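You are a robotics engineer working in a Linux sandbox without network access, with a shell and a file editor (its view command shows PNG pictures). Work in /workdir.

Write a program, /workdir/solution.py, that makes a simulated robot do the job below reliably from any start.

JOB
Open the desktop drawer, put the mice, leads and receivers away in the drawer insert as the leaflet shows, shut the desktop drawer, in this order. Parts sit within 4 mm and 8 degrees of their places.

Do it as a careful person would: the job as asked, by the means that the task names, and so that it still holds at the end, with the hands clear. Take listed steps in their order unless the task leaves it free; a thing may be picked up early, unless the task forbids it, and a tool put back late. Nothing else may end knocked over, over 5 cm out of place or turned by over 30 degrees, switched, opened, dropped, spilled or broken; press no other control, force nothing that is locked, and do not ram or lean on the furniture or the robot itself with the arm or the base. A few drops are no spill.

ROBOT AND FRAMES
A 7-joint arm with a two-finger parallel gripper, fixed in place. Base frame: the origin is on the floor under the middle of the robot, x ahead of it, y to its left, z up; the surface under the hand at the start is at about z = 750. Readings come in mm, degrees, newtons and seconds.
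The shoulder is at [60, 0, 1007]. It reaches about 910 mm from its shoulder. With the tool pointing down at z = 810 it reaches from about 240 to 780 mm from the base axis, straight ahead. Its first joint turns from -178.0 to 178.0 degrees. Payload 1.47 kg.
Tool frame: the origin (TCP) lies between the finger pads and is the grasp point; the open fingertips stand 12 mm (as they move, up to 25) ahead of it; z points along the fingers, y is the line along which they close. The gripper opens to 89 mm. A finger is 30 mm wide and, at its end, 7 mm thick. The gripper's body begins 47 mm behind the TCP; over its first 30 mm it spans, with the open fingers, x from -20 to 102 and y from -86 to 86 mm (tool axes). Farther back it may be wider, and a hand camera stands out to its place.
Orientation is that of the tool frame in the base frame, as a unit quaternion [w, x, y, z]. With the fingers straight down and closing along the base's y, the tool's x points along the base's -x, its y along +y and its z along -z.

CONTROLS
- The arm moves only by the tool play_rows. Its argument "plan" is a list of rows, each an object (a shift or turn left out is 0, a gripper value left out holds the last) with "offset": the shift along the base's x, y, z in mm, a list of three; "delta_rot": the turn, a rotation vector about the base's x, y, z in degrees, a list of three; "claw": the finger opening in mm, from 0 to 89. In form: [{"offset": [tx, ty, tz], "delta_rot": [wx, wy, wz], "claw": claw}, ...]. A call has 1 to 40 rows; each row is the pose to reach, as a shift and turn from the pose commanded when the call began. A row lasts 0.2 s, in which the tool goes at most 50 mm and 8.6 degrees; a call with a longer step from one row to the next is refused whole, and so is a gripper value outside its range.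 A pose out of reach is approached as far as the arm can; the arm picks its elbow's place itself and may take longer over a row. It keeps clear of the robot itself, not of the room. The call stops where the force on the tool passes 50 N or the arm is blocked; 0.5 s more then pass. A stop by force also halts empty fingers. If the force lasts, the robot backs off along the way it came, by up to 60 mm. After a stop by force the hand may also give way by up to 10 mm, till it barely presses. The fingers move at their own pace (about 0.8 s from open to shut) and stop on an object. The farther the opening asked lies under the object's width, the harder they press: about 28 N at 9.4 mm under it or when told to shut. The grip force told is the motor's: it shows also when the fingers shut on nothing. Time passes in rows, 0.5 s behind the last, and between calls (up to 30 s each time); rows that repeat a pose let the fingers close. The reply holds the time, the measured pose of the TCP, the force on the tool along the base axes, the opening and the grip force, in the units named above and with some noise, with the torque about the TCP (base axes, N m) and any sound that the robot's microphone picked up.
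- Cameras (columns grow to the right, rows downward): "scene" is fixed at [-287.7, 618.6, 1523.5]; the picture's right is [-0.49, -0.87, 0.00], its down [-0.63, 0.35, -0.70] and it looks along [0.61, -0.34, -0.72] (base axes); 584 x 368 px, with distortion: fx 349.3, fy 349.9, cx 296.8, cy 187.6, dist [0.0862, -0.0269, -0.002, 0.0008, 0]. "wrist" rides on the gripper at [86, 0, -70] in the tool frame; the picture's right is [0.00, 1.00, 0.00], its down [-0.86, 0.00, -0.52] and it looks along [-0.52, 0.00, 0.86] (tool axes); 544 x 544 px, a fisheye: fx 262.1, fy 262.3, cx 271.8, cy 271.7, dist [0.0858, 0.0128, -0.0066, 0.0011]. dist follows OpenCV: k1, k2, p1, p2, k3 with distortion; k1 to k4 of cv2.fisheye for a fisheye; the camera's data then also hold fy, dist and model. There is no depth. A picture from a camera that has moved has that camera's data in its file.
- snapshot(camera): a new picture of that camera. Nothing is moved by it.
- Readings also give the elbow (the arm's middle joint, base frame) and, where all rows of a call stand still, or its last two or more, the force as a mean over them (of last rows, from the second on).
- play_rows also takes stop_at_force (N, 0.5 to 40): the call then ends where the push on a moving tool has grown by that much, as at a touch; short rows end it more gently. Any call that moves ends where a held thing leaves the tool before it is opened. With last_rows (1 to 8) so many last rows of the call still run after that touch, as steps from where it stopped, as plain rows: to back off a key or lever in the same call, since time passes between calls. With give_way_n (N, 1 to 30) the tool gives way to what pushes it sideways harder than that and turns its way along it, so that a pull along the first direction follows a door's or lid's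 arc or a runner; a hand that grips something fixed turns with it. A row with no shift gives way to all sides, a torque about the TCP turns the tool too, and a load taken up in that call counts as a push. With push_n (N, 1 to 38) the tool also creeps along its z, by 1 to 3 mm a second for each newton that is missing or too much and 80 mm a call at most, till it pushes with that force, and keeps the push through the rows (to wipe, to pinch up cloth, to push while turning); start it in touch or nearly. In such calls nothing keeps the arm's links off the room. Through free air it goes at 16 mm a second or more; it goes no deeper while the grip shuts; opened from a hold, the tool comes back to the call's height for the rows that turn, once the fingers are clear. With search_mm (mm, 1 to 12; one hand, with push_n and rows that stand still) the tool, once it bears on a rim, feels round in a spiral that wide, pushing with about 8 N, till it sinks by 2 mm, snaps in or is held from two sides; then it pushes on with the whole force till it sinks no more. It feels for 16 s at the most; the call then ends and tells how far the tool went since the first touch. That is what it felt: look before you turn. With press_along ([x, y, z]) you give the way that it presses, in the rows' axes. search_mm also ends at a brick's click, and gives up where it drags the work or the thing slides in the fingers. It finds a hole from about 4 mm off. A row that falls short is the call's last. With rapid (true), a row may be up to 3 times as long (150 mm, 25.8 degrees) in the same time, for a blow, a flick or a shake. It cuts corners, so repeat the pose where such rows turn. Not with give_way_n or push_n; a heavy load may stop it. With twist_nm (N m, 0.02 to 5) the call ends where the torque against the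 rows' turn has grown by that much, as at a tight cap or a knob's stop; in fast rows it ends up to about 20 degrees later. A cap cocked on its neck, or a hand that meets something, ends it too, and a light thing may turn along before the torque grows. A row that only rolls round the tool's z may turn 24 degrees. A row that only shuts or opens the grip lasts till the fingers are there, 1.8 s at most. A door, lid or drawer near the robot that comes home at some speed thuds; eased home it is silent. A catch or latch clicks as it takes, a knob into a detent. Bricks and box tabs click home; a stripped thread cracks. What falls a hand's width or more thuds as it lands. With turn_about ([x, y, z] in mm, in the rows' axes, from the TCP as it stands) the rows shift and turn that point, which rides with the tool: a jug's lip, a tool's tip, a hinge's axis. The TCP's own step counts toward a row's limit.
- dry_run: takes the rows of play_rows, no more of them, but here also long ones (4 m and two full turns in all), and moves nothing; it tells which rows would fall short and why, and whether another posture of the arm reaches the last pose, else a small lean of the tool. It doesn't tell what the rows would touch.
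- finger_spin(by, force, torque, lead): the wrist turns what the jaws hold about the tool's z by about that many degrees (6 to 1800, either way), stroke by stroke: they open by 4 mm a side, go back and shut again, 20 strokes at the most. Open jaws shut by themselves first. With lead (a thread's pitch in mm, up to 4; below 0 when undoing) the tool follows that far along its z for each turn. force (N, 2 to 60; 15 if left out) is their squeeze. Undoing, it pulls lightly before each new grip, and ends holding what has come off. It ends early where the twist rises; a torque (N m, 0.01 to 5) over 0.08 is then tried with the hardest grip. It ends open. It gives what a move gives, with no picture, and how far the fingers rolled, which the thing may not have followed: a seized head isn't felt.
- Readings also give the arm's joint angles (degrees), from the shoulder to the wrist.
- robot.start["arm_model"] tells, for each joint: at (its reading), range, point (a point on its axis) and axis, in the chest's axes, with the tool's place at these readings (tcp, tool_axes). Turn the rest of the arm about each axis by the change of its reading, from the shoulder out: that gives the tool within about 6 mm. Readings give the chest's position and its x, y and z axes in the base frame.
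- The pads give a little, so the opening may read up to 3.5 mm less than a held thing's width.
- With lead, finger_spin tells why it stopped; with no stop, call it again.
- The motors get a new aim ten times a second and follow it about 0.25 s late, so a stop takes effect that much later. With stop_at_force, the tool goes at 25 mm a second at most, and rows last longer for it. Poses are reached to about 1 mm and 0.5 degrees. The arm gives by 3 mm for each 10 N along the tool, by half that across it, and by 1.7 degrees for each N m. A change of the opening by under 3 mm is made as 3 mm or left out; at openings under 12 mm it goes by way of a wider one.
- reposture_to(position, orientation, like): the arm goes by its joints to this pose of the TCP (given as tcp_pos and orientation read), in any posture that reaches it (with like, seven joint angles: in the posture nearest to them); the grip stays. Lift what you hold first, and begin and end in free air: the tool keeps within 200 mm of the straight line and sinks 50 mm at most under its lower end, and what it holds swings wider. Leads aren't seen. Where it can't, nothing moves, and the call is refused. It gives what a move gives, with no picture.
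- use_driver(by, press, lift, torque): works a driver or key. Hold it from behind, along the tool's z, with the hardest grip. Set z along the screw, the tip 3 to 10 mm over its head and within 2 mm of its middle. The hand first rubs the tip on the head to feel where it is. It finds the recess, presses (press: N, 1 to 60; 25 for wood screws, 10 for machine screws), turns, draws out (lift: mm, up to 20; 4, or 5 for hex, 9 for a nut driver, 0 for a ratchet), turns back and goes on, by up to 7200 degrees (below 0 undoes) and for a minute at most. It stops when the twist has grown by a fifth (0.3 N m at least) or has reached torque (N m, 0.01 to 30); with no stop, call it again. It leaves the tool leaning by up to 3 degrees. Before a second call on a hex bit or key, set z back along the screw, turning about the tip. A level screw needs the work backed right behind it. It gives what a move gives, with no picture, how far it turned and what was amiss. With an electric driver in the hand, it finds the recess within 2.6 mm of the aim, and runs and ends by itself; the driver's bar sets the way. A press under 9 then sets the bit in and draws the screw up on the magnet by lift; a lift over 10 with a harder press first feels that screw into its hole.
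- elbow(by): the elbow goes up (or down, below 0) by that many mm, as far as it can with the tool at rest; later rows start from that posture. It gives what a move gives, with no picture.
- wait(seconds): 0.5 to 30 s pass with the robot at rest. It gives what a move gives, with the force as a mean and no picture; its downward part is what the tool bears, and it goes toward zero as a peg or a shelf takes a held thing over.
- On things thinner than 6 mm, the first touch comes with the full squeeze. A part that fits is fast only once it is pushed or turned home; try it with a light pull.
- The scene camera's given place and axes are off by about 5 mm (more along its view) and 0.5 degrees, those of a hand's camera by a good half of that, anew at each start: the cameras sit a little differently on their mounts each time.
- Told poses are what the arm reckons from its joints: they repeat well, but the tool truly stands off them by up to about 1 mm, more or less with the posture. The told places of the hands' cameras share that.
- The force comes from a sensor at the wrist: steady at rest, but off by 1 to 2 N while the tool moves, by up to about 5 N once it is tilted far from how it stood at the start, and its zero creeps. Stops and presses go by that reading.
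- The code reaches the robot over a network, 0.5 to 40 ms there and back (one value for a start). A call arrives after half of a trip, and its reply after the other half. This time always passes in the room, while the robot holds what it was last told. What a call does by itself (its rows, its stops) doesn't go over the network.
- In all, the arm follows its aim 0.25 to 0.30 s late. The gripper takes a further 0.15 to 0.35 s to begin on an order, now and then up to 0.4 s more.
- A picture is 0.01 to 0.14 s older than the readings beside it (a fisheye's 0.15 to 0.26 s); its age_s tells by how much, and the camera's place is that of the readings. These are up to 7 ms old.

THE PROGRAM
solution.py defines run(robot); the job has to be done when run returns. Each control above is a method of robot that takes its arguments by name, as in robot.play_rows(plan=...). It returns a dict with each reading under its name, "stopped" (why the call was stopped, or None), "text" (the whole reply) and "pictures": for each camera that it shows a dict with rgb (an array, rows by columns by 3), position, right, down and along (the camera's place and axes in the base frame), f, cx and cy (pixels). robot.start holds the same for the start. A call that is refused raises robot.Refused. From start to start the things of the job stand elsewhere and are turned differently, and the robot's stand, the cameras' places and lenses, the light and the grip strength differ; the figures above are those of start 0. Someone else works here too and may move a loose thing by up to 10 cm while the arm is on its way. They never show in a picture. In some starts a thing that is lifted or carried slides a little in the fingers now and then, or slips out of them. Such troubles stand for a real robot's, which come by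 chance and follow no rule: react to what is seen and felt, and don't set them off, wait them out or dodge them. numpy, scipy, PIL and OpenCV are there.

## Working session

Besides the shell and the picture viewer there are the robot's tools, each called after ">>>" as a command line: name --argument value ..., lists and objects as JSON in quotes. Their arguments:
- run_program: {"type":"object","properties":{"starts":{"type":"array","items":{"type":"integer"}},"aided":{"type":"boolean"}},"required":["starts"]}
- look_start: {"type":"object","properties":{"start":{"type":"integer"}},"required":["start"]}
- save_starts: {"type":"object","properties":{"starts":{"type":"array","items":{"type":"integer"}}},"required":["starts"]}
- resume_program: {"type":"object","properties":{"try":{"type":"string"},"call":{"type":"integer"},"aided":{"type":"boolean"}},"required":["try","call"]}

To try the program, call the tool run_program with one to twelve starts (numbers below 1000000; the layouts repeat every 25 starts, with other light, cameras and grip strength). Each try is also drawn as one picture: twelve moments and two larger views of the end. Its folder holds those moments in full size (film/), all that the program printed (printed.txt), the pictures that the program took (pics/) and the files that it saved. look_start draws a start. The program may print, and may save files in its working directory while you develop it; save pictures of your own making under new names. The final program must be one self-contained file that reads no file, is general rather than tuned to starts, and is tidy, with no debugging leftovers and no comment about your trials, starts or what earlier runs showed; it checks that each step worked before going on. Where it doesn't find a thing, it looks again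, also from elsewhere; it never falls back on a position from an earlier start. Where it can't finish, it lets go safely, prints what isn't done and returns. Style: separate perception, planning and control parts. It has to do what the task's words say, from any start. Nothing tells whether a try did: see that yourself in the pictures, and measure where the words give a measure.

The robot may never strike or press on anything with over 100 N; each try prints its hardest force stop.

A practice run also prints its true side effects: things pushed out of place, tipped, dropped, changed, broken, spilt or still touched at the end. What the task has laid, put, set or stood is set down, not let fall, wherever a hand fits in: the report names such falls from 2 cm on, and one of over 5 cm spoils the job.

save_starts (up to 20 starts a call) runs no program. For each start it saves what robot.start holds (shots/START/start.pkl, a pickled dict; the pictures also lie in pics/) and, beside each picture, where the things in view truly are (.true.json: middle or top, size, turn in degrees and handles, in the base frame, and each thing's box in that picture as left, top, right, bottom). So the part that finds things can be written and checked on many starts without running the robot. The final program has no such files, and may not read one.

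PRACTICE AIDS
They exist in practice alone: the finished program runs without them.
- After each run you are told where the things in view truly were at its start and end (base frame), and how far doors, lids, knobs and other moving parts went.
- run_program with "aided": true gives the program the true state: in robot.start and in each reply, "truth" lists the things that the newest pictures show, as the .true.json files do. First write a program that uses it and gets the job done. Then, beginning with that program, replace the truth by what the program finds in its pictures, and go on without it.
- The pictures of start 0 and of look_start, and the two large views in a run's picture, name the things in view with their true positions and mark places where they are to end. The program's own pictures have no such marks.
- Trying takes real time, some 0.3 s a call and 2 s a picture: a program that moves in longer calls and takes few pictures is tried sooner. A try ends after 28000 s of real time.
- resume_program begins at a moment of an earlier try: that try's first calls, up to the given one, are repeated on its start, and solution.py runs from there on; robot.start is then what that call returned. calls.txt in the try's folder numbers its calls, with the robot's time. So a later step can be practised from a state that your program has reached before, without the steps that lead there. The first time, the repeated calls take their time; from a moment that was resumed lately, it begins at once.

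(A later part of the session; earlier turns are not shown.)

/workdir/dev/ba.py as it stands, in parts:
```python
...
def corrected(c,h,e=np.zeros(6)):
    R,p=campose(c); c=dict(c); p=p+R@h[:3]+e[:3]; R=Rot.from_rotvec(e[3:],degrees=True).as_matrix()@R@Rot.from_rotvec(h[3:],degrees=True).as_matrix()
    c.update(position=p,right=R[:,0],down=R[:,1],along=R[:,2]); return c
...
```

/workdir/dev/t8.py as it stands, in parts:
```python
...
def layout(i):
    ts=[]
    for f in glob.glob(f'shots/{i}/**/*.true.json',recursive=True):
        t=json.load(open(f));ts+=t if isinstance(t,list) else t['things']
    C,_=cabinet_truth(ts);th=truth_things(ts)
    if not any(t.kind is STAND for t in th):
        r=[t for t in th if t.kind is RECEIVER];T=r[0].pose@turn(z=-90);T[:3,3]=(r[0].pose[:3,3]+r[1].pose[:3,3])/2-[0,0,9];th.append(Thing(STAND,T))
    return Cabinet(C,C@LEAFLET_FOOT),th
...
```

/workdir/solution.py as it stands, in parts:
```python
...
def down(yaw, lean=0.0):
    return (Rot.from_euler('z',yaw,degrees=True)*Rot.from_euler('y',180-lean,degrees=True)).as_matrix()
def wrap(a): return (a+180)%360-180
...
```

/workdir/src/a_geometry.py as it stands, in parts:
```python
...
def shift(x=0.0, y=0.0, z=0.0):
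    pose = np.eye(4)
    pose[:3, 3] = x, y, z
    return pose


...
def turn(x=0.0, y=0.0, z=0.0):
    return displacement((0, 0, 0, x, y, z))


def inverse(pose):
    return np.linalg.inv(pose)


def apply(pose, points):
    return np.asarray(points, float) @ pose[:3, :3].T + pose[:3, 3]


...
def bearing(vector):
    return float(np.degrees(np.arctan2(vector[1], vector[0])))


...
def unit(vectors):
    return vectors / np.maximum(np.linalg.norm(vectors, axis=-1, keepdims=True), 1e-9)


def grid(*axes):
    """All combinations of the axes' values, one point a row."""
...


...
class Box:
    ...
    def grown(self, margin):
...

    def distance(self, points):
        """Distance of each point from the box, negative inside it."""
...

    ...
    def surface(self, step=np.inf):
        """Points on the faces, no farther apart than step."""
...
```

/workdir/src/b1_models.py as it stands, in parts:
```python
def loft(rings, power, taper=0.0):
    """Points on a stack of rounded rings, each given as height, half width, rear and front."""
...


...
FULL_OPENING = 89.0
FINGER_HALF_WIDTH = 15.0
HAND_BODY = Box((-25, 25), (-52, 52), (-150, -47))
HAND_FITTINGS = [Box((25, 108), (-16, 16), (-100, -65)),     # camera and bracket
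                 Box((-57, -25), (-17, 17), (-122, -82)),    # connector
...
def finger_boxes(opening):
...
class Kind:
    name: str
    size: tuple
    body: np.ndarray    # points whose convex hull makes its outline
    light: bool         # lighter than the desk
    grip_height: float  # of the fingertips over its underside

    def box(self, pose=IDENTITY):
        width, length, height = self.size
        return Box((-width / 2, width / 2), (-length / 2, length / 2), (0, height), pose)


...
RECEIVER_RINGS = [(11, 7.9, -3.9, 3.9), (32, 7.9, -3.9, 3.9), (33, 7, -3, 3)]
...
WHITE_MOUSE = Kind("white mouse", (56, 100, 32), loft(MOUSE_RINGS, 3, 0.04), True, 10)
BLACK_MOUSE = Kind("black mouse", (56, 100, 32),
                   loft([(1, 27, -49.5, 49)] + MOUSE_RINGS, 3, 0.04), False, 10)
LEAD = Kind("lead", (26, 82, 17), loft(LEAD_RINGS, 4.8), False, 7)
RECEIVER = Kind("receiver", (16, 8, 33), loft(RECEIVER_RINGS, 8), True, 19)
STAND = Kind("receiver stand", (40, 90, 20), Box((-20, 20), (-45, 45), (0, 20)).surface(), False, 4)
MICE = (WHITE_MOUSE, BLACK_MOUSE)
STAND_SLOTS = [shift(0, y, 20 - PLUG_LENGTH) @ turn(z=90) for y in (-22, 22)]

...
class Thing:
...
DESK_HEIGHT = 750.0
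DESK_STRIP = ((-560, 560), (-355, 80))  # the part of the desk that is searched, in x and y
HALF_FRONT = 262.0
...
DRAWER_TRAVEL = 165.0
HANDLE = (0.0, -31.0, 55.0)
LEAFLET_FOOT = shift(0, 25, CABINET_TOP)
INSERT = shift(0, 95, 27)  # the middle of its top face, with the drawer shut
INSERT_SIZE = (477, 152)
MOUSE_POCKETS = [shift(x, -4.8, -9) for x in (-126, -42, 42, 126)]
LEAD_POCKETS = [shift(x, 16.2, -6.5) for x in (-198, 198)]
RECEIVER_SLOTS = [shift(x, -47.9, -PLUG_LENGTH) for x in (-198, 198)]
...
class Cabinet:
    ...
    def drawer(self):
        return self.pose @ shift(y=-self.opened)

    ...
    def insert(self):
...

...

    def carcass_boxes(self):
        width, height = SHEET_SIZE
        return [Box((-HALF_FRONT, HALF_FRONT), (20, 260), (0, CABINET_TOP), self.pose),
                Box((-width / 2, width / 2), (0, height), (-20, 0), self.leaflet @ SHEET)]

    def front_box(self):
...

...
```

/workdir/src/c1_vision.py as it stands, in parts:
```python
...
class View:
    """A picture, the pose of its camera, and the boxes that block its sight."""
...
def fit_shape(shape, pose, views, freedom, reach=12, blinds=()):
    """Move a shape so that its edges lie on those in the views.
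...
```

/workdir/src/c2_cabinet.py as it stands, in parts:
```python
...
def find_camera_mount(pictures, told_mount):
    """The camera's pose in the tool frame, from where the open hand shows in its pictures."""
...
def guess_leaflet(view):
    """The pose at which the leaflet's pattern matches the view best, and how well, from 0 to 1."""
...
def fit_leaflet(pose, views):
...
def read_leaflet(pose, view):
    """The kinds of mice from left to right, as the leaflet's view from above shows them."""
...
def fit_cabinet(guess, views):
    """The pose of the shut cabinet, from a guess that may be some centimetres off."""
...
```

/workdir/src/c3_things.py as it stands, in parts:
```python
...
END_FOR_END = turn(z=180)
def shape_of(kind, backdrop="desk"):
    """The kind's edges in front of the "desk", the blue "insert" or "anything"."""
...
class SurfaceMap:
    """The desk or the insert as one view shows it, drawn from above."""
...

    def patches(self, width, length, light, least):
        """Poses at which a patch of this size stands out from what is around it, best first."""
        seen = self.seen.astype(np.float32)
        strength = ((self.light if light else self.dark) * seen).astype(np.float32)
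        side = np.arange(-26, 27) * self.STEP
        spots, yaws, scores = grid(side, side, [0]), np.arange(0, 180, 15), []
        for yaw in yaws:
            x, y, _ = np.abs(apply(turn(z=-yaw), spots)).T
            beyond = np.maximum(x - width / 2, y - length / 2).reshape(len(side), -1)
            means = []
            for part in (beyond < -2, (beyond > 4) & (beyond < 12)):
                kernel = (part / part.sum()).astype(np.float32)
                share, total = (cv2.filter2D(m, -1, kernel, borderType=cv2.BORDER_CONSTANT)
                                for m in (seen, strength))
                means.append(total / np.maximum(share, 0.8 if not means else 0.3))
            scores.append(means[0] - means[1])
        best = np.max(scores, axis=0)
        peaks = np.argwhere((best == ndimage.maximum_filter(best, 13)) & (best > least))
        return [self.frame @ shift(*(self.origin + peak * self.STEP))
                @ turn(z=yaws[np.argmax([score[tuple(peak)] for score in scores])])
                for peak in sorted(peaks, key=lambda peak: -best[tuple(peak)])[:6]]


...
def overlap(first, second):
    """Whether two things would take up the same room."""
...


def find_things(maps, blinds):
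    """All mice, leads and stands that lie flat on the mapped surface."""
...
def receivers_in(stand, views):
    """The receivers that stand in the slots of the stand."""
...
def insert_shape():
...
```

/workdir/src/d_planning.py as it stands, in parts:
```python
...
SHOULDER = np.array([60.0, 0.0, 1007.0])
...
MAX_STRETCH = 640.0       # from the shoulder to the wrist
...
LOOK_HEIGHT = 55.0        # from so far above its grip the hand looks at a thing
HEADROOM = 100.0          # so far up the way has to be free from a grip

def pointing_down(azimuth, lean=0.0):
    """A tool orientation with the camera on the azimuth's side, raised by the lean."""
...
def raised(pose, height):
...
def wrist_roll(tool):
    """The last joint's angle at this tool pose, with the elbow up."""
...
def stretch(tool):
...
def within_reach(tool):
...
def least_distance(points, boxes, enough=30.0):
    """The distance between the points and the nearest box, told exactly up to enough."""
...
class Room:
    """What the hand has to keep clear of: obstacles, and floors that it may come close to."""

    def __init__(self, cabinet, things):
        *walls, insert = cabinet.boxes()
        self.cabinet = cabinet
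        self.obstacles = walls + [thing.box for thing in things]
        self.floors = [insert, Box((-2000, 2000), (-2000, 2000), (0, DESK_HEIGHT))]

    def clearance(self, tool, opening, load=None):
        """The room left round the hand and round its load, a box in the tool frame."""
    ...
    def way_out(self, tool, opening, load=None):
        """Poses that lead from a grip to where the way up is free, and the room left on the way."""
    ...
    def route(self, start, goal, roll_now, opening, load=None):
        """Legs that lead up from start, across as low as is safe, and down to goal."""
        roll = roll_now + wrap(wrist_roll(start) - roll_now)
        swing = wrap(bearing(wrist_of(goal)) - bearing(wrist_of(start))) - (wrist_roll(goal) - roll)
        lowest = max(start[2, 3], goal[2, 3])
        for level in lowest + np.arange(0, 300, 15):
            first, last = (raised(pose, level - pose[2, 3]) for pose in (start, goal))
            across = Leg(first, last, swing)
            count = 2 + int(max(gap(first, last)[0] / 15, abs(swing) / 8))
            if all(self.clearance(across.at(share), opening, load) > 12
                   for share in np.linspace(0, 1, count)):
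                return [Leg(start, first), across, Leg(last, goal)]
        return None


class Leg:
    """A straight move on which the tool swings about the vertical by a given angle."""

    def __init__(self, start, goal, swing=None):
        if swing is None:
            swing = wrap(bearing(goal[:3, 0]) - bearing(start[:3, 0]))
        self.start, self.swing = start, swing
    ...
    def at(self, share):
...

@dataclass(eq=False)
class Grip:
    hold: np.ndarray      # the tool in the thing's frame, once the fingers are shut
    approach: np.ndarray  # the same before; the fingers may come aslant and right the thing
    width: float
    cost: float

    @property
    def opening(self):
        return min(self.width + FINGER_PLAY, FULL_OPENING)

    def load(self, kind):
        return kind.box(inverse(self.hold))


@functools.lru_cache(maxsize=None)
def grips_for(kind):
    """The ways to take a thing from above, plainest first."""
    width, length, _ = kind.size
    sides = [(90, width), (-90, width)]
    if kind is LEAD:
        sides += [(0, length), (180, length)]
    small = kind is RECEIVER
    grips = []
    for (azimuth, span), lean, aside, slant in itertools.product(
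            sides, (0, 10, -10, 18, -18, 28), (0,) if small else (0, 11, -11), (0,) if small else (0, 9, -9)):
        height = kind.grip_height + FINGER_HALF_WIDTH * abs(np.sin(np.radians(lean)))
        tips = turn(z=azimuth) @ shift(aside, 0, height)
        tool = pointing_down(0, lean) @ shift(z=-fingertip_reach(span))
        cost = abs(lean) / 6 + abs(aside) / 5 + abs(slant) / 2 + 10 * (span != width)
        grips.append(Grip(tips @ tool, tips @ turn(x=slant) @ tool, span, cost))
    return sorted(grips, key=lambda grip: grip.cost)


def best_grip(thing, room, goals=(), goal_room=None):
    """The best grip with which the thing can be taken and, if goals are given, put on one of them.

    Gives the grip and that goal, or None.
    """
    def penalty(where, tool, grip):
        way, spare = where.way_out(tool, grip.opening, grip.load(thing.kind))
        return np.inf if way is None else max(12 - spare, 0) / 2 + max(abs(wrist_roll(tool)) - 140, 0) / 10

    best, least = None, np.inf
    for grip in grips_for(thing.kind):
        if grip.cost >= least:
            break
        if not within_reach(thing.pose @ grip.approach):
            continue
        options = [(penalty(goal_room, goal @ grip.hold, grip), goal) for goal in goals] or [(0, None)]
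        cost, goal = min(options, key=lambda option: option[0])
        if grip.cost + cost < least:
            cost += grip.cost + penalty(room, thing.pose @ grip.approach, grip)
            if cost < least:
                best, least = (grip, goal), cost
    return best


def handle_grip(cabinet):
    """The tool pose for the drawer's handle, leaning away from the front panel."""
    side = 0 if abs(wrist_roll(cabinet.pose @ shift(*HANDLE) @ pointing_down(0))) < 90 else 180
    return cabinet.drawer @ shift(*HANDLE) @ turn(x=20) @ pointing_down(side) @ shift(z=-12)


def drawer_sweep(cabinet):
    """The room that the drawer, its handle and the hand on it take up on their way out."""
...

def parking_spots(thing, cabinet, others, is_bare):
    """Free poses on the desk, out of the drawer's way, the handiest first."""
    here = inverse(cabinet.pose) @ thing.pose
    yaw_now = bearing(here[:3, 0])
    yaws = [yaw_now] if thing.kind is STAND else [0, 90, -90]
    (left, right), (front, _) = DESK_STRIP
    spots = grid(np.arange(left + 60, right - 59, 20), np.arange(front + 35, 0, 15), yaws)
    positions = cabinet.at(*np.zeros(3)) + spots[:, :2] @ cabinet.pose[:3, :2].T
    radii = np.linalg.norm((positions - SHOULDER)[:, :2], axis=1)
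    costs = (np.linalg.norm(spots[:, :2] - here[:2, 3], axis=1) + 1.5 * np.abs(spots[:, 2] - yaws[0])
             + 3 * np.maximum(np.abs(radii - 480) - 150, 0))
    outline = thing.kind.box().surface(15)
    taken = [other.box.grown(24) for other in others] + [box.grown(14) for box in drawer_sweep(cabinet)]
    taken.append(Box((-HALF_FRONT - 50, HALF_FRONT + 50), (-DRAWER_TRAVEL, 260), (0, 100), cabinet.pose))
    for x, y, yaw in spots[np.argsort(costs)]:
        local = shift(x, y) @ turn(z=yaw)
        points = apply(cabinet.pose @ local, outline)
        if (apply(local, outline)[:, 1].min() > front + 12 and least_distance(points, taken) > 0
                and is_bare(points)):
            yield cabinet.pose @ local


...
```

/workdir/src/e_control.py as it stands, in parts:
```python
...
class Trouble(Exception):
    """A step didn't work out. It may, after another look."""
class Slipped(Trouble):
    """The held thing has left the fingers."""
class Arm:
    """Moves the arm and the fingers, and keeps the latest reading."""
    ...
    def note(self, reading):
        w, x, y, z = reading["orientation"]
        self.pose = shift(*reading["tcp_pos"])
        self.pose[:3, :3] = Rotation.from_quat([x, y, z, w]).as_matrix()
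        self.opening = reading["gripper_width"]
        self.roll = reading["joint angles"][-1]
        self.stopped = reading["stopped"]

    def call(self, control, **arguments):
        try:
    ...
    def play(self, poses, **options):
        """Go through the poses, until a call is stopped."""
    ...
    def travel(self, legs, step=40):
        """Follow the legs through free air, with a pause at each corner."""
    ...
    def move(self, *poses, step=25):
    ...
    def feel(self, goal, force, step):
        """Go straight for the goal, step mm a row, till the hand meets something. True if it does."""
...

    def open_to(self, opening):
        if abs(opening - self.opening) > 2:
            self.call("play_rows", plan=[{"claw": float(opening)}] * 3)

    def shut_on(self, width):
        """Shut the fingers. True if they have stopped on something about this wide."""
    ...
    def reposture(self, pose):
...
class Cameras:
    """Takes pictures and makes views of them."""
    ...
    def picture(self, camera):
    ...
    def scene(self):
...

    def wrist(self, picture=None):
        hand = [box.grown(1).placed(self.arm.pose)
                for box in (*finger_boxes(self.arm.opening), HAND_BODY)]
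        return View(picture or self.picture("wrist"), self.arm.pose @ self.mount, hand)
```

View /workdir/start0/pics/000_scene.png

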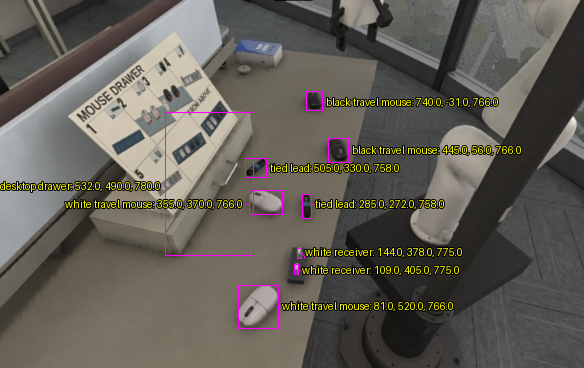

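```bash
cd /workdir; python - <<'EOF'
import re
# ---- models: world
p='src/b1_models.py'; s=open(p).read()
s=s.replace('''    def carcass_boxes(self):''','''    def with_insert_at(self, insert):
        """The cabinet as it must stand for its insert to have this pose."""
        opened = self.opened - (inverse(self.insert) @ insert)[1, 3]
        return Cabinet(insert @ inverse(INSERT) @ shift(y=opened), self.leaflet, opened)

    def carcass_boxes(self):''')
s+='''

@dataclass(eq=False)
class Place:
    kind: Kind
    local: np.ndarray  # in the insert's frame
    filled: bool = False

    @property
    def depth(self):
        return -self.local[2, 3]


@dataclass
class World:
    """What is known: the cabinet, the places in its insert, and the things that are not in one."""

    cabinet: Cabinet
    places: list
    loose: list = field(default_factory=list)
    maps: list = field(default_factory=list)  # of the desk

    def pose_of(self, place):
        return self.cabinet.insert @ place.local

    def empty_places(self, kind):
        return [place for place in self.places if place.kind is kind and not place.filled]

    def all_loose(self, kind):
        return [thing for thing in self.loose if thing.kind is kind]

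    def things(self):
        return self.loose + [Thing(p.kind, self.pose_of(p)) for p in self.places if p.filled]

    def riders(self, thing):
        """The receivers that move along with the thing, if that is their stand."""
        return [other for other in self.all_loose(RECEIVER)
                if thing.kind is STAND and thing.box.distance(other.pose[:3, 3]) < 0]

    def without(self, thing):
        gone = [thing, *self.riders(thing)]
        return replace(self, loose=[other for other in self.loose if other not in gone])

    def with_drawer_open(self):
        return replace(self, cabinet=replace(self.cabinet, opened=DRAWER_TRAVEL))

    def moved(self, thing, pose):
        """The thing, and after it its riders, as they would be with the thing at this pose."""
        return [Thing(part.kind, pose @ inverse(thing.pose) @ part.pose)
                for part in (thing, *self.riders(thing))]

    def is_bare(self, points):
        return np.any([surface.shows_bare(points) for surface in self.maps], axis=0).all()


def places_for(mice):
    """The insert's places in the order of the leaflet, for these kinds of mice from left to right."""
    places = [Place(kind, pocket) for kind, pocket in zip(mice, MOUSE_POCKETS)]
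    return (sorted(places, key=lambda place: place.kind is BLACK_MOUSE)
            + [Place(LEAD, pocket) for pocket in LEAD_POCKETS]
            + [Place(RECEIVER, slot) for slot in RECEIVER_SLOTS])
'''
open(p,'w').write(s)

p='src/c3_things.py'; s=open(p).read()
s=s.replace('''    def patches(self, width''','''    def shows_bare(self, points):
        cells = self.cells(points)
        return self.seen[cells] & (np.maximum(self.light, self.dark)[cells] < 0.5)

    def patches(self, width''')
s+='''

def fit_insert(pose, views, error, blinds):
    return fit_shape(insert_shape(), pose, views, (error, error, 0, 0, 0, error / 6), 4 + 3 * error, blinds)


def fit_held(kind, tool, hold, view, backdrop):
    """The tool's pose in the frame of the thing that it holds, which may have slid from hold."""
    across = np.abs(hold[:3, 1])
    freedom = np.r_[2.5 - 2.1 * across, 1 + 2 * across]
    fits = [fit_shape(shape_of(kind, backdrop), shift(z=-slide) @ tool @ inverse(hold), [view], freedom)
            for slide in (0, 6)]
    best = max(fits, key=lambda fit: fit.support)
    return inverse(best.pose) @ tool if best.support > 0.5 else None
'''
open(p,'w').write(s)

p='src/d_planning.py'; s=open(p).read()
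s=s.replace('''    def __init__(self, cabinet, things):
        *walls, insert = cabinet.boxes()
        self.cabinet = cabinet
        self.obstacles = walls + [thing.box for thing in things]
''','''    def __init__(self, world):
        *walls, insert = world.cabinet.boxes()
        self.cabinet = world.cabinet
        self.obstacles = walls + [thing.box for thing in world.things()]
''')
s=s.replace('''            across = Leg(first, last, swing)
            count = 2 + int(max(gap(first, last)[0] / 15, abs(swing) / 8))
            if all(self.clearance(across.at(share), opening, load) > 12
                   for share in np.linspace(0, 1, count)):
                return [Leg(start, first), across, Leg(last, goal)]
        return None
''','''            across = Leg(first, last, swing)
            if self.is_free(across, 12, opening, load):
                return [Leg(start, first), across, Leg(last, goal)]
        return None

    def is_free(self, leg, margin, opening, load=None):
        count = 2 + int(max(np.linalg.norm(leg.way) / 15, abs(leg.swing) / 8))
        return all(self.clearance(leg.at(share), opening, load) > margin
                   for share in np.linspace(0, 1, count))

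    def hides(self, tool, point):
        """Whether the drawer's front stands between the hand's camera and the point."""
        return bool(self.cabinet.front_box().grown(4).hides(apply(tool, CAMERA), np.array([point]))[0])
''')
a=s.index('def best_grip'); b=s.index('def handle_grip')
s=s[:a]+'''@dataclass(eq=False)
class Transfer:
    thing: Thing
    grip: Grip
    goal: np.ndarray
    cost: float
    place: Place = None  # if the goal is in the insert


def plan_transfer(world, thing, goal=None, place=None):
    """The best way to take the thing and, if a goal is given, to put it there; or None."""
    room = Room(world.without(thing))

    def penalty(tool, grip):
        way, spare = room.way_out(tool, grip.opening, grip.load(thing.kind))
        return np.inf if way is None else max(12 - spare, 0) / 2 + max(abs(wrist_roll(tool)) - 140, 0) / 10

    best, least = None, np.inf
    for grip in grips_for(thing.kind):
        if grip.cost >= least:
            break
        if not within_reach(thing.pose @ grip.approach):
            continue
        if place and room.hides(raised(goal @ grip.hold, place.depth + HOVER), goal[:3, 3]):
            continue
        cost = grip.cost if goal is None else grip.cost + penalty(goal @ grip.hold, grip)
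        if cost < least:
            cost += penalty(thing.pose @ grip.approach, grip)
            if cost < least:
                best, least = Transfer(thing, grip, goal, cost, place), cost
    return best


def cheapest(transfers):
    return min(filter(None, transfers), key=lambda transfer: transfer.cost, default=None)


def plan_stowing(world, thing):
    """The best way to put the thing into an empty place for its kind, or None."""
    def goal(place):
        pose = world.pose_of(place)
        about_face = thing.kind is RECEIVER and pose[:3, 0] @ thing.pose[:3, 0] < 0
        return pose @ END_FOR_END if about_face else pose

    return cheapest(plan_transfer(world, thing, goal(place), place)
                    for place in world.empty_places(thing.kind))


def can_be_stowed(world, thing, pose):
    """Whether, with the drawer open, the thing or its riders can go from this pose to the insert."""
    parts = world.moved(thing, pose)
    earlier = STOWING_ORDER[:STOWING_ORDER.index(parts[-1].kind)] if thing.kind is not STAND else ()
    rest = [other for other in world.without(thing).loose if other.kind not in earlier]
    then = replace(world, loose=rest + parts).with_drawer_open()
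    return all(plan_stowing(then, part) for part in parts if part.kind is not STAND)


def plan_parking(world, thing):
    """A way to put the thing elsewhere on the desk, from where it can be stowed; or None."""
    if plan_transfer(world, thing):
        for spot in itertools.islice(parking_spots(world, thing), 30):
            transfer = plan_transfer(world, thing, spot)
            if transfer and can_be_stowed(world, thing, spot):
                return transfer
    return None


def plan_making_room(world, things):
    """A way to park one of the things or, if none can be, one of their neighbours."""
    def nearness(other):
        return min(gap(other.pose, thing.pose)[0] for thing in things)

    neighbours = [other for other in world.loose if other not in things and nearness(other) < 160]
    candidates = [thing for thing in things + sorted(neighbours, key=nearness) if thing.kind is not RECEIVER]
    return next(filter(None, (plan_parking(world, thing) for thing in candidates)), None)


def in_the_way(world):
    """The things that the drawer would push, or that couldn't be stowed once it is open."""
    sweep = drawer_sweep(world.cabinet)
    things = [thing for thing in world.loose if thing.kind is not RECEIVER]
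    return ([thing for thing in things if least_distance(thing.box.surface(10), sweep) < 6]
            or [thing for thing in things if not can_be_stowed(world, thing, thing.pose)])


'''+s[b:]
a=s.index('def parking_spots')
s=s[:a]+'''def parking_spots(world, thing):
    """Free poses on the desk, out of the drawer's way, the handiest first."""
    cabinet = world.cabinet
    here = inverse(cabinet.pose) @ thing.pose
    yaws = [bearing(here[:3, 0])] if thing.kind is STAND else [0, 90, -90]
    (left, right), (front, _) = DESK_STRIP
    spots = grid(np.arange(left + 60, right - 59, 20), np.arange(front + 35, 0, 15), yaws)
    radii = np.linalg.norm((apply(cabinet.pose, spots * (1, 1, 0)) - SHOULDER)[:, :2], axis=1)
    costs = (np.linalg.norm(spots[:, :2] - here[:2, 3], axis=1) + 1.5 * np.abs(spots[:, 2] - yaws[0])
             + 3 * np.maximum(np.abs(radii - 480) - 150, 0))
    outline = thing.kind.box().surface(15)
    taken = [other.box.grown(24) for other in world.without(thing).loose]
    taken += [box.grown(14) for box in drawer_sweep(cabinet)]
    taken.append(Box((-HALF_FRONT - 50, HALF_FRONT + 50), (-DRAWER_TRAVEL, 260), (0, 100), cabinet.pose))
    offered = [here]
    for x, y, yaw in spots[np.argsort(costs)]:
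        local = shift(x, y) @ turn(z=yaw)
        if any(np.all(np.less(gap(local, other), (26, 20))) for other in offered):
            continue
        points = apply(cabinet.pose @ local, outline)
        if (apply(local, outline)[:, 1].min() > front + 12 and least_distance(points, taken) > 0
                and world.is_bare(points[thing.box.distance(points) > 25])):
            offered.append(local)
            yield cabinet.pose @ local


def vantage(cabinet, x, y, height, lean):
    """A pose from which the camera looks down on the desk, with the cabinet at the picture's top."""
    pose = cabinet.pose @ shift(x, y, height) @ pointing_down(90, lean)
    inward = shift(*unit((SHOULDER - pose[:3, 3]) * (1, 1, 0)) * 10)
    while stretch(pose) > MAX_STRETCH - 20:
        pose = inward @ pose
    return pose
'''
s=s.replace('''HEADROOM = 100.0 ''','''HOVER = 14.0              # so far over the insert a thing is held while its place is looked at
HEADROOM = 100.0 ''')
open(p,'w').write(s)

p='src/b1_models.py'; s=open(p).read()
s=s.replace('''FINGER_HALF_WIDTH = 15.0
''','''FINGER_HALF_WIDTH = 15.0
CAMERA = (86.0, 0.0, -70.0)
''')
s=s.replace('''STAND_SLOTS =''','''STOWING_ORDER = (WHITE_MOUSE, BLACK_MOUSE, LEAD, RECEIVER)
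STAND_SLOTS =''')
s=s.replace('''HANDLE = (0.0, -31.0, 55.0)
''','''HANDLE = (0.0, -31.0, 55.0)
HANDLE_THICKNESS = 10.0
''')
s=s.replace('''    """The insert's places in the order of the leaflet, for these kinds of mice from left to right."""
    places = [Place(kind, pocket) for kind, pocket in zip(mice, MOUSE_POCKETS)]
    return (sorted(places, key=lambda place: place.kind is BLACK_MOUSE)
''','''    """The insert's places, for these kinds of mice from left to right."""
    return ([Place(kind, pocket) for kind, pocket in zip(mice, MOUSE_POCKETS)]
''')
open(p,'w').write(s)

p='src/e_control.py'; s=open(p).read()
a=s.index('    def wrist(self')
s=s[:a]+'''    def wrist(self):
        hand = [box.grown(1).placed(self.arm.pose)
                for box in (*finger_boxes(self.arm.opening), HAND_BODY)]
        return View(self.picture("wrist"), self.arm.pose @ self.mount, hand)

    def calibrate(self, views):
        """Find how the hand's camera sits, from its views with open fingers; gives them corrected."""
        mount = find_camera_mount([view.picture for view in views], self.mount)
        if mount is None:
            return views
        change, self.mount = inverse(self.mount) @ mount, mount
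        return [View(view.picture, view.pose @ change, view.blinds) for view in views]
'''
s=s.replace('''    def open_to(self, opening):''','''    def creep(self, *poses):
        """Go slowly through the poses, where there is little room."""
        for pose in poses:
            if self.feel(pose, 8, 5):
                raise Trouble("the hand has met something")

    def open_to(self, opening):''')
open(p,'w').write(s)
EOF
cat > src/f_skills.py <<'EOF'


# ======================================================================================
# Skills: looking round, handling things and working the drawer
# ======================================================================================

# Vantages, in the cabinet's frame: x, y, height, lean.
FRONT_VANTAGE = (0, -190, 300, 35)
DESK_VANTAGES = [[(-320, -170, 290, 14), (0, -190, 290, 14), (320, -170, 290, 14)],
                 [(400, -110, 220, 20), (150, -230, 220, 22), (-150, -230, 220, 22), (-400, -110, 220, 20)]]
DRAWER_VANTAGES = [(-120, -130, 190, 24), (120, -130, 190, 24)]
# Where a thing that doesn't go in is tried next: along the tool's x and y, in units of its play.
PROBES = [(0, 0), (1, 0), (-1, 0), (0, 1), (0, -1), (2, 0), (-2, 0), (1, 1), (-1, -1), (1, -1), (-1, 1),
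          (3, 0), (-3, 0)]


class Driver:
    """Takes the hand from one pose to another, round what is in the room."""

    def __init__(self, arm):
        self.arm = arm

    def go(self, world, goal, load=None):
        arm, room = self.arm, Room(world)
        legs = room.route(arm.pose, goal, arm.roll, arm.opening, load)
        if legs is None:
            raise Trouble("there is no free way")
        if room.is_free(legs[-1], 7, arm.opening, load):
            arm.travel(legs)
        else:
            arm.travel(legs[:-1])
            arm.creep(goal)


class Lookout:
    """Takes the hand's camera to where it can see, and keeps what is known up to date."""

    def __init__(self, arm, cameras):
        self.arm, self.cameras, self.driver = arm, cameras, Driver(arm)

    def views_from(self, world, vantages):
        poses = [vantage(world.cabinet, *numbers) for numbers in vantages]
        if gap(self.arm.pose, poses[-1])[0] < gap(self.arm.pose, poses[0])[0]:
            poses.reverse()
        views = []
        for pose in poses:
            self.driver.go(world, pose)
            self.arm.open_to(FULL_OPENING)
            views.append(self.cameras.wrist())
        return views

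    def leaflet_guesses(self):
        """Where the leaflet may stand: as the fixed camera shows it, then as the hand's does."""
        yield guess_leaflet(self.cameras.scene())
        for heading in (0, 45, 90, -45, -90):
            self.arm.reposture(turn(z=heading) @ shift(400, 0, DESK_HEIGHT + 400) @ pointing_down(0, 60))
            yield guess_leaflet(self.cameras.wrist())

    def find_cabinet(self):
        """Find the cabinet, read its leaflet and look over the desk. Gives the world."""
        for leaflet, match in self.leaflet_guesses():
            if match < 0.6:
                continue
            world = World(Cabinet(leaflet @ inverse(LEAFLET_FOOT), leaflet), [])
            self.arm.reposture(vantage(world.cabinet, *FRONT_VANTAGE))
            views = self.views_from(world, [FRONT_VANTAGE]) + self.views_from(world, DESK_VANTAGES[0])
            views = self.cameras.calibrate(views)
            leaflet = fit_leaflet(leaflet, views[:1])
            if leaflet is None:
                continue
            pose, mice = fit_cabinet(leaflet @ inverse(LEAFLET_FOOT), views), read_leaflet(leaflet, views[0])
            if pose is not None and mice:
                world = World(Cabinet(pose, leaflet), places_for(mice))
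                self.survey(world, views)
                return world
        raise Trouble("the cabinet and its leaflet are not to be seen")

    def survey(self, world, views=()):
        """Find all things anew, from further vantages too while any are missing."""
        in_drawer = self.check_drawer(world) if world.cabinet.opened > 100 else []
        views, boxes = list(views), world.cabinet.boxes()
        world.maps = []
        for vantages in DESK_VANTAGES:
            views = views or self.views_from(world, vantages)
            world.maps += [SurfaceMap(view, world.cabinet.pose, DESK_STRIP, "desk", boxes) for view in views]
            things = find_things(world.maps, boxes)
            for stand in [thing for thing in things if thing.kind is STAND]:
                things += receivers_in(stand, [surface.view for surface in world.maps])
            world.loose, views = things + in_drawer, []
            if all(len(world.all_loose(kind)) >= len(world.empty_places(kind)) for kind in STOWING_ORDER):
                return

    def check_drawer(self, world):
        """See which places are filled. Gives the things that lie elsewhere in the drawer."""
        views = self.views_from(world, DRAWER_VANTAGES)
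        self.locate_insert(world, views, 4)
        for place in world.places:
            place.filled = place.filled and self.is_seated(world, place, views)
        blinds = [world.cabinet.front_box()] + world.cabinet.carcass_boxes()
        ranges = [(-size / 2, size / 2) for size in INSERT_SIZE]
        maps = [SurfaceMap(view, world.cabinet.insert, ranges, "insert", blinds) for view in views]
        placed = replace(world, loose=[]).things()
        return [thing for thing in find_things(maps, blinds)
                if thing.kind is not STAND and not any(overlap(thing, other) for other in placed)]

    @staticmethod
    def locate_insert(world, views, error, blinds=()):
        blinds = [world.cabinet.front_box(), *blinds] + [thing.box.grown(3) for thing in world.things()]
        fit = fit_insert(world.cabinet.insert, views, error, blinds)
        if fit.support > 0.5:
            world.cabinet = world.cabinet.with_insert_at(fit.pose)

    @staticmethod
    def find_at(world, place, views):
        """The thing of the place's kind that lies in or on the place, or None."""
        fit = fit_thing(place.kind, world.pose_of(place), views, 3, "insert", [world.cabinet.front_box()])
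        return Thing(place.kind, fit.pose) if fit.support > 0.5 else None

    def is_seated(self, world, place, views):
        thing = self.find_at(world, place, views)
        return thing is not None and bool(np.all(np.less(gap(thing.pose, world.pose_of(place)), (3.3, 6))))

    def look_at(self, world, thing):
        """Measure the thing and its neighbours from nearby. False if it isn't where it was."""
        view, boxes = self.cameras.wrist(), world.cabinet.boxes()[:-1]
        for other in world.loose:
            if other.kind is RECEIVER or gap(other.pose, thing.pose)[0] > 150:
                continue
            blinds = boxes + [third.box for third in world.without(other).things()]
            backdrop = "desk" if other.pose[2, 3] < DESK_HEIGHT + 5 else "insert"
            fit = fit_thing(other.kind, other.pose, [view], 5, backdrop, blinds)
            if fit.support > 0.55:
                parts = [other, *world.riders(other)]
                for part, moved in zip(parts, world.moved(other, fit.pose)):
                    part.pose = moved.pose
            elif other is thing or thing in world.riders(other):
                return False
        if thing.kind is RECEIVER:
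            fit = fit_thing(RECEIVER, thing.pose, [view], 1)
            thing.pose = fit.pose
            return fit.support > 0.5
        return True


class Handler:
    """Takes things, carries them and sets them down."""

    def __init__(self, arm, lookout):
        self.arm, self.lookout, self.driver = arm, lookout, Driver(arm)

    def carry_out(self, world, transfer):
        thing = transfer.thing
        transfer = self.reach_for(world, transfer)
        self.take(world, transfer)
        rest = world.without(thing)
        if transfer.place:
            pose = self.put_into(rest, transfer)
            world.cabinet = rest.cabinet
        else:
            pose = self.put_on_desk(rest, transfer)
        world.loose = rest.loose + world.moved(thing, pose)
        if transfer.place:
            if not self.lookout.is_seated(rest, transfer.place, [self.lookout.cameras.wrist()]):
                raise Trouble(f"the {thing.kind.name} doesn't sit in its place")
            world.loose, transfer.place.filled = rest.loose, True

    @staticmethod
    def way_in(world, tool, transfer):
        """The poses that lead down to a grip, from where the way up is free."""
        way, _ = Room(world).way_out(tool, transfer.grip.opening, transfer.grip.load(transfer.thing.kind))
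        return way and way[::-1]

    def reach_for(self, world, transfer):
        """Bring the hand over the thing and look at it. Gives the transfer, planned anew if need be."""
        thing, looked = transfer.thing, False
        for _ in range(4):
            way = self.way_in(world.without(thing), thing.pose @ transfer.grip.approach, transfer)
            if way is None:
                transfer = plan_transfer(world, thing, transfer.goal, transfer.place)
                if transfer is None:
                    break
                continue
            hover = raised(way[0], LOOK_HEIGHT)
            if looked and np.all(np.less(gap(self.arm.pose, hover), 12)):
                self.arm.move(hover)
                return transfer
            self.arm.open_to(transfer.grip.opening)
            self.driver.go(world, hover)
            looked = self.lookout.look_at(world, thing)
            if not looked:
                raise Trouble(f"the {thing.kind.name} is no longer where it was")
        raise Trouble(f"there is no room to grip the {thing.kind.name}")

    def take(self, world, transfer):
        thing, grip = transfer.thing, transfer.grip
        way = self.way_in(world.without(thing), thing.pose @ grip.approach, transfer)
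        self.arm.creep(*way)
        if not self.arm.shut_on(grip.width):
            raise Trouble(f"the fingers have missed the {thing.kind.name}")
        self.arm.creep(*way[-2::-1], raised(way[0], 15))

    def put_on_desk(self, world, transfer):
        arm, grip, kind = self.arm, transfer.grip, transfer.thing.kind
        way = self.way_in(world, transfer.goal @ grip.hold, transfer)
        self.driver.go(world, raised(way[0], 15), grip.load(kind))
        arm.creep(*way[:-1])
        arm.feel(raised(way[-1], -4), 4, 2.5)
        self.let_go(grip.opening, way[-2::-1])
        return transfer.goal

    def put_into(self, world, transfer):
        arm, place, kind = self.arm, transfer.place, transfer.thing.kind
        hold = transfer.grip.hold
        on_place = inverse(world.pose_of(place)) @ transfer.goal
        self.driver.go(world, raised(transfer.goal @ hold, place.depth + HOVER), transfer.grip.load(kind))
        for _ in range(2):
            view = self.lookout.cameras.wrist()
            measured = fit_held(kind, arm.pose, hold, view, "insert")
            hold = hold if measured is None else measured
            self.lookout.locate_insert(world, [view], 1.5, [kind.box(arm.pose @ inverse(hold)).grown(3)])
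            tool = world.pose_of(place) @ on_place @ hold
            if self.feel_in(tool, place):
                self.let_go(transfer.grip.width + 10)
                return world.pose_of(place)
            arm.move(raised(tool, place.depth + HOVER))
        raise Trouble(f"the {kind.name} doesn't go into its place")

    def feel_in(self, tool, place):
        """Lower the held thing into its place, a little aside each time that it meets the rim."""
        arm, height = self.arm, HOVER / 2
        for x, y in PROBES[:place.kind.probes]:
            aim = shift(*(tool[:3, 0] * x + tool[:3, 1] * y) * (1, 1, 0) * place.kind.play) @ tool
            arm.move(raised(aim, place.depth + height))
            arm.feel(raised(aim, -3), 3, 1.5)
            left = arm.pose[2, 3] - aim[2, 3]
            if left < place.depth / 2:
                return True
            height = max(left + 3 - place.depth, 3)
            arm.move(raised(aim, place.depth + height))
        return False

    def let_go(self, opening, way=()):
        if not self.arm.holds_something:
            raise Slipped("the fingers are empty")
        self.arm.open_to(min(opening, FULL_OPENING))
        self.arm.creep(*way)
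        self.arm.move(raised(self.arm.pose, LOOK_HEIGHT))

    def move_drawer(self, world, opened):
        """Pull or push the drawer by its handle until it meets its stop."""
        arm, start = self.arm, world.cabinet.opened
        tool = handle_grip(world.cabinet)
        over = tool @ shift(z=-60)
        arm.open_to(HANDLE_THICKNESS + 20)
        self.driver.go(world, over)
        arm.creep(tool)
        if not arm.shut_on(HANDLE_THICKNESS):
            raise Trouble("the fingers have missed the handle")
        taken, outward = arm.pose, -world.cabinet.pose[:3, 1]
        way = opened - start
        for length, step in ((way - np.sign(way) * 10, 5), (way + np.sign(way) * 10, 1.5)):
            if arm.feel(shift(*outward * length) @ taken, 9, step):
                break
        moved = (arm.pose[:3, 3] - taken[:3, 3]) @ outward
        world.cabinet = replace(world.cabinet, opened=start + moved)
        arm.open_to(HANDLE_THICKNESS + 20)
        arm.move(arm.pose @ shift(z=-60))
        if abs(world.cabinet.opened - opened) > 6:
            raise Trouble("the drawer has stopped short")
EOF
cat > src/g_job.py <<'EOF'


# ======================================================================================
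# The job
# ======================================================================================

TRIES = 6  # at one step


class Job:
    def __init__(self, robot):
        self.arm = Arm(robot)
        self.lookout = Lookout(self.arm, Cameras(robot, self.arm))
        self.handler = Handler(self.arm, self.lookout)
        self.world = None
        self.stand_home = None  # where the stand has to go back to

    def do(self):
        self.world = self.lookout.find_cabinet()
        self.persist(self.open_drawer)
        for kind in STOWING_ORDER:
            while self.world.empty_places(kind):
                self.persist(self.stow, kind)
        self.persist(self.check_insert)
        self.persist(self.shut_drawer)
        self.persist(self.return_stand)

    def persist(self, step, *arguments):
        """Do a step. After a trouble, look at everything anew and try again."""
        for tries_left in reversed(range(TRIES)):
            try:
                return step(*arguments)
            except Trouble as trouble:
                if not tries_left:
                    raise
                print(f"Looking again, as {trouble}.")
            self.free_hand()
            self.lookout.survey(self.world)

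    def free_hand(self):
        """Set down what the fingers hold, and lift them clear."""
        arm = self.arm
        if arm.holds_something:
            arm.feel(raised(arm.pose, -150), 4, 4)
        arm.open_to(min(arm.opening + 10, FULL_OPENING))
        arm.move(raised(arm.pose, LOOK_HEIGHT))

    def make_room(self, things):
        transfer = plan_making_room(self.world, things)
        if transfer is None:
            raise Trouble(f"there is no way to move the {things[0].kind.name}")
        try:
            self.handler.carry_out(self.world, transfer)
        finally:
            if transfer.thing.kind is STAND and self.stand_home is None:
                self.stand_home = transfer.thing.pose

    def open_drawer(self):
        for _ in range(3 * len(self.world.loose) + 1):
            things = in_the_way(self.world)
            if not things:
                self.lookout.survey(self.world)
                things = in_the_way(self.world)
            if not things:
                self.handler.move_drawer(self.world, DRAWER_TRAVEL)
                self.lookout.check_drawer(self.world)
                return
            self.make_room(things)
        raise Trouble("the drawer's way doesn't get clear")

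    def stow(self, kind):
        things = self.world.all_loose(kind)
        if not things:
            raise Trouble(f"a {kind.name} is not to be seen")
        for _ in range(4):
            transfer = cheapest(plan_stowing(self.world, thing) for thing in things)
            if transfer:
                return self.handler.carry_out(self.world, transfer)
            self.make_room(things if kind is not RECEIVER else self.world.all_loose(STAND))
            things = self.world.all_loose(kind)
        raise Trouble(f"there is no way to stow the {kind.name}")

    def check_insert(self):
        self.lookout.check_drawer(self.world)

    def shut_drawer(self):
        self.handler.move_drawer(self.world, 0)

    def return_stand(self):
        if self.stand_home is None:
            return
        transfer = cheapest(plan_transfer(self.world, stand, self.stand_home)
                            for stand in self.world.all_loose(STAND))
        if transfer is None:
            raise Trouble("there is no way to put the stand back")
        self.handler.carry_out(self.world, transfer)


def run(robot):
    job = Job(robot)
    try:
        job.do()
        job.lookout.views_from(job.world, [FRONT_VANTAGE])
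        print("Done.")
    except Trouble as trouble:
        print(f"Giving up, as {trouble}.")
        job.free_hand()
EOF
python - <<'EOF'
p='/workdir/src/b1_models.py'; s=open(p).read()
s=s.replace('''    grip_height: float  # of the fingertips over its underside
''','''    grip_height: float  # of the fingertips over its underside
    play: float = 2.0   # how far off it may be and still go into its place
    probes: int = 5     # at so many spots it is tried there
''')
s=s.replace('''loft(RECEIVER_RINGS, 8), True, 19)''','''loft(RECEIVER_RINGS, 8), True, 19, 0.55, 13)''')
open(p,'w').write(s)
p='/workdir/src/e_control.py'; s=open(p).read()
s=s.replace('''        self.stopped = reading["stopped"]
''','''        self.stopped = reading["stopped"]
        self.holds_something = reading["grasp_force"] > 5 and self.opening > 3
''')
open(p,'w').write(s)
EOF
cat > dev/hook.py <<'EOF'


# ---------------- DEV HOOK ----------------
import pickle as _pk, sys as _sys, time as _time, traceback as _tb
np.set_printoptions(suppress=True,linewidth=200,precision=1)
_L=open('log.txt','w'); _S={'n':0,'truth':None,'t':0,'calls':0}
def _log(*a): print(*a,file=_L,flush=True)
def _vec(T): return np.r_[T[:3,3],Rotation.from_matrix(T[:3,:3]).as_rotvec(degrees=True)]
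def _who():
    f=_sys._getframe(2);n=[]
    while f and len(n)<6:
        if not f.f_code.co_name.startswith(('_','<')): n.append(f.f_code.co_name)
        f=f.f_back
    return '<'.join(n)
_call=Arm.call
def _c(self,control,**a):
    _S['calls']+=1
    try: _call(self,control,**a)
    finally:
        r=self._r
        _log('#%d'%_S['calls'],'t%.0f'%r['t'],_who(),len(a.get('plan',[])),self.pose[:3,3],'w',self.opening,'g',r['grasp_force'],'F',r['force'],'j',np.round(r['joint angles']).astype(int),self.stopped or '', (r['text'][r['text'].find('sound'):][:60] if 'sound' in r['text'] else ''))
Arm.call=_c
_note=Arm.note
def _n(self,r): self._r=r; _note(self,r)
Arm.note=_n
def _p(self,camera):
    r=self.robot.snapshot(camera=camera); _S['n']+=1; _S['calls']+=1; _S['truth']=r.get('truth')
    J=_S.get('job');W=J and J.world
    st=W and dict(cab=(W.cabinet.pose,W.cabinet.leaflet,W.cabinet.opened),loose=[(t.kind.name,t.pose) for t in W.loose],filled=[p.filled for p in W.places])
    _pk.dump(dict(picture=r['pictures'][camera],truth=r.get('truth'),tool=self.arm.pose,opening=self.arm.opening,mount=self.mount,who=_who(),state=st,call=_S['calls'],extra=_S.get('extra')),open('p%03d.pkl'%_S['n'],'wb'))
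    _log('#%d PIC %d'%(_S['calls'],_S['n']),_who(),'cpu %.0f'%_time.process_time())
    return r['pictures'][camera]
Cameras.picture=_p
_NM={'white travel mouse':WHITE_MOUSE,'black travel mouse':BLACK_MOUSE,'tied lead':LEAD,'white receiver':RECEIVER,'receiver stand':STAND}
def _err(kind,pose):
    ts=[t for t in _S['truth'] or [] if _NM.get(t['name']) is kind]
    if not ts: return ''
    c=apply(pose,(0,0,kind.size[2]/2)); t=min(ts,key=lambda t:np.linalg.norm(t['centre']-c))
    T=shift(*t['centre'])@turn(z=t['yaw']-(90 if kind is STAND else 0))
    e=_vec(inverse(T)@pose@shift(z=kind.size[2]/2))
    if kind in (STAND,RECEIVER): e[5]=(wrap(bearing(pose[:3,0])-bearing(T[:3,0]))+90)%180-90; e[3:5]=0
    return 'err '+str(e)
def _wrap(name,show):
    f=globals()[name]
    def g(*a,**k):
        r=f(*a,**k)
        try: _log('   ',name,show(r,*a))
        except Exception as e: _log('   ',name,'?',e)
        return r
    globals()[name]=g
_wrap('fit_held',lambda r,kind,tool,hold,*a: None if r is None else '%s change %s prior %s post %s'%(kind.name,_vec(hold@inverse(r)),_err(kind,tool@inverse(hold)),_err(kind,tool@inverse(r))))
_wrap('fit_insert',lambda r,pose,*a:'%.2f seen %.2f change %s'%(r.support,r.seen,_vec(inverse(pose)@r.pose)))
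_wrap('find_camera_mount',lambda r,p,m: r is not None and _vec(inverse(m)@r))
_wrap('find_things',lambda r,*a:[t.kind.name+str(t.pose[:2,3].round()) for t in r])
_wrap('receivers_in',lambda r,*a:len(r))
_wrap('fit_cabinet',lambda r,*a:r is not None and _vec(r))
_ft=fit_thing
def fit_thing(kind,pose,*a,**k):
    r=_ft(kind,pose,*a,**k)
    if _sys._getframe(1).f_code.co_name!='find_things': _log('    fit',kind.name,'%.2f seen %.2f'%(r.support,r.seen),'change',_vec(inverse(pose)@r.pose)[[0,1,5]],_err(kind,r.pose))
    return r
_co=Handler.carry_out
def _carry(self,world,tr):
    _S['extra']=dict(kind=tr.thing.kind.name,hold=tr.grip.hold,goal=tr.goal,place=tr.place and world.places.index(tr.place))
    h=tr.grip.hold;C=inverse(world.cabinet.pose)
    _log('== TRANSFER',tr.thing.kind.name,_vec(C@tr.thing.pose)[[0,1,5]],'->',_vec(C@tr.goal)[[0,1,5]],'place' if tr.place else 'desk','az%d lean%d cost %.1f'%(bearing(h[:3,0]),round(np.degrees(np.arcsin(h[2,0]))),tr.cost))
    return _co(self,world,tr)
Handler.carry_out=_carry
_ji=Job.__init__
def _j(self,robot): _S['job']=None; _ji(self,robot); _S['job']=self
Job.__init__=_j
_print=print
def print(*a,**k):
    if 'file' not in k: _print('**',*a,file=_L,flush=True); a=('#%d'%_S['calls'],)+a
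    _print(*a,**k)
_run=run
def run(robot):
    t0=_time.time()
    try: _run(robot)
    except Exception: _print(_tb.format_exc()[-900:]); _log(_tb.format_exc())
    _print('calls',_S['calls'],'pics',_S['n'],'cpu %.0f wall %.0f'%(_time.process_time(),_time.time()-t0))
EOF
cat > dev/build.sh <<'EOF'
#!/bin/bash
cd /workdir; cat src/*.py > solution.py; [ "$1" = final ] || cat dev/hook.py >> solution.py; python -m py_compile solution.py && wc -l solution.py
EOF
chmod +x dev/build.sh; cp solution.py dev/old_explore.py; dev/build.sh
cat > dev/t9.py <<'EOF'
from t8 import *
class Bare:
    def shows_bare(s,p): return np.ones(len(p),bool)
def d(tr):
    h=tr.grip.hold
    return '%s az%d l%d c%.0f'%(tr.thing.kind.name[0],bearing(h[:3,0]),round(np.degrees(np.arcsin(h[2,0]))),tr.cost)
for i in map(int,sys.argv[1:]) if sys.argv[1:] else range(25):
    cab,th=layout(i);W=World(cab,places_for([WHITE_MOUSE]*2+[BLACK_MOUSE]*2),th,[Bare()]);t0=time.time();out=[];home=None
    def park(things):
        global home
        tr=plan_making_room(W,things)
        if not tr: out.append('NOPARK '+things[0].kind.name);return False
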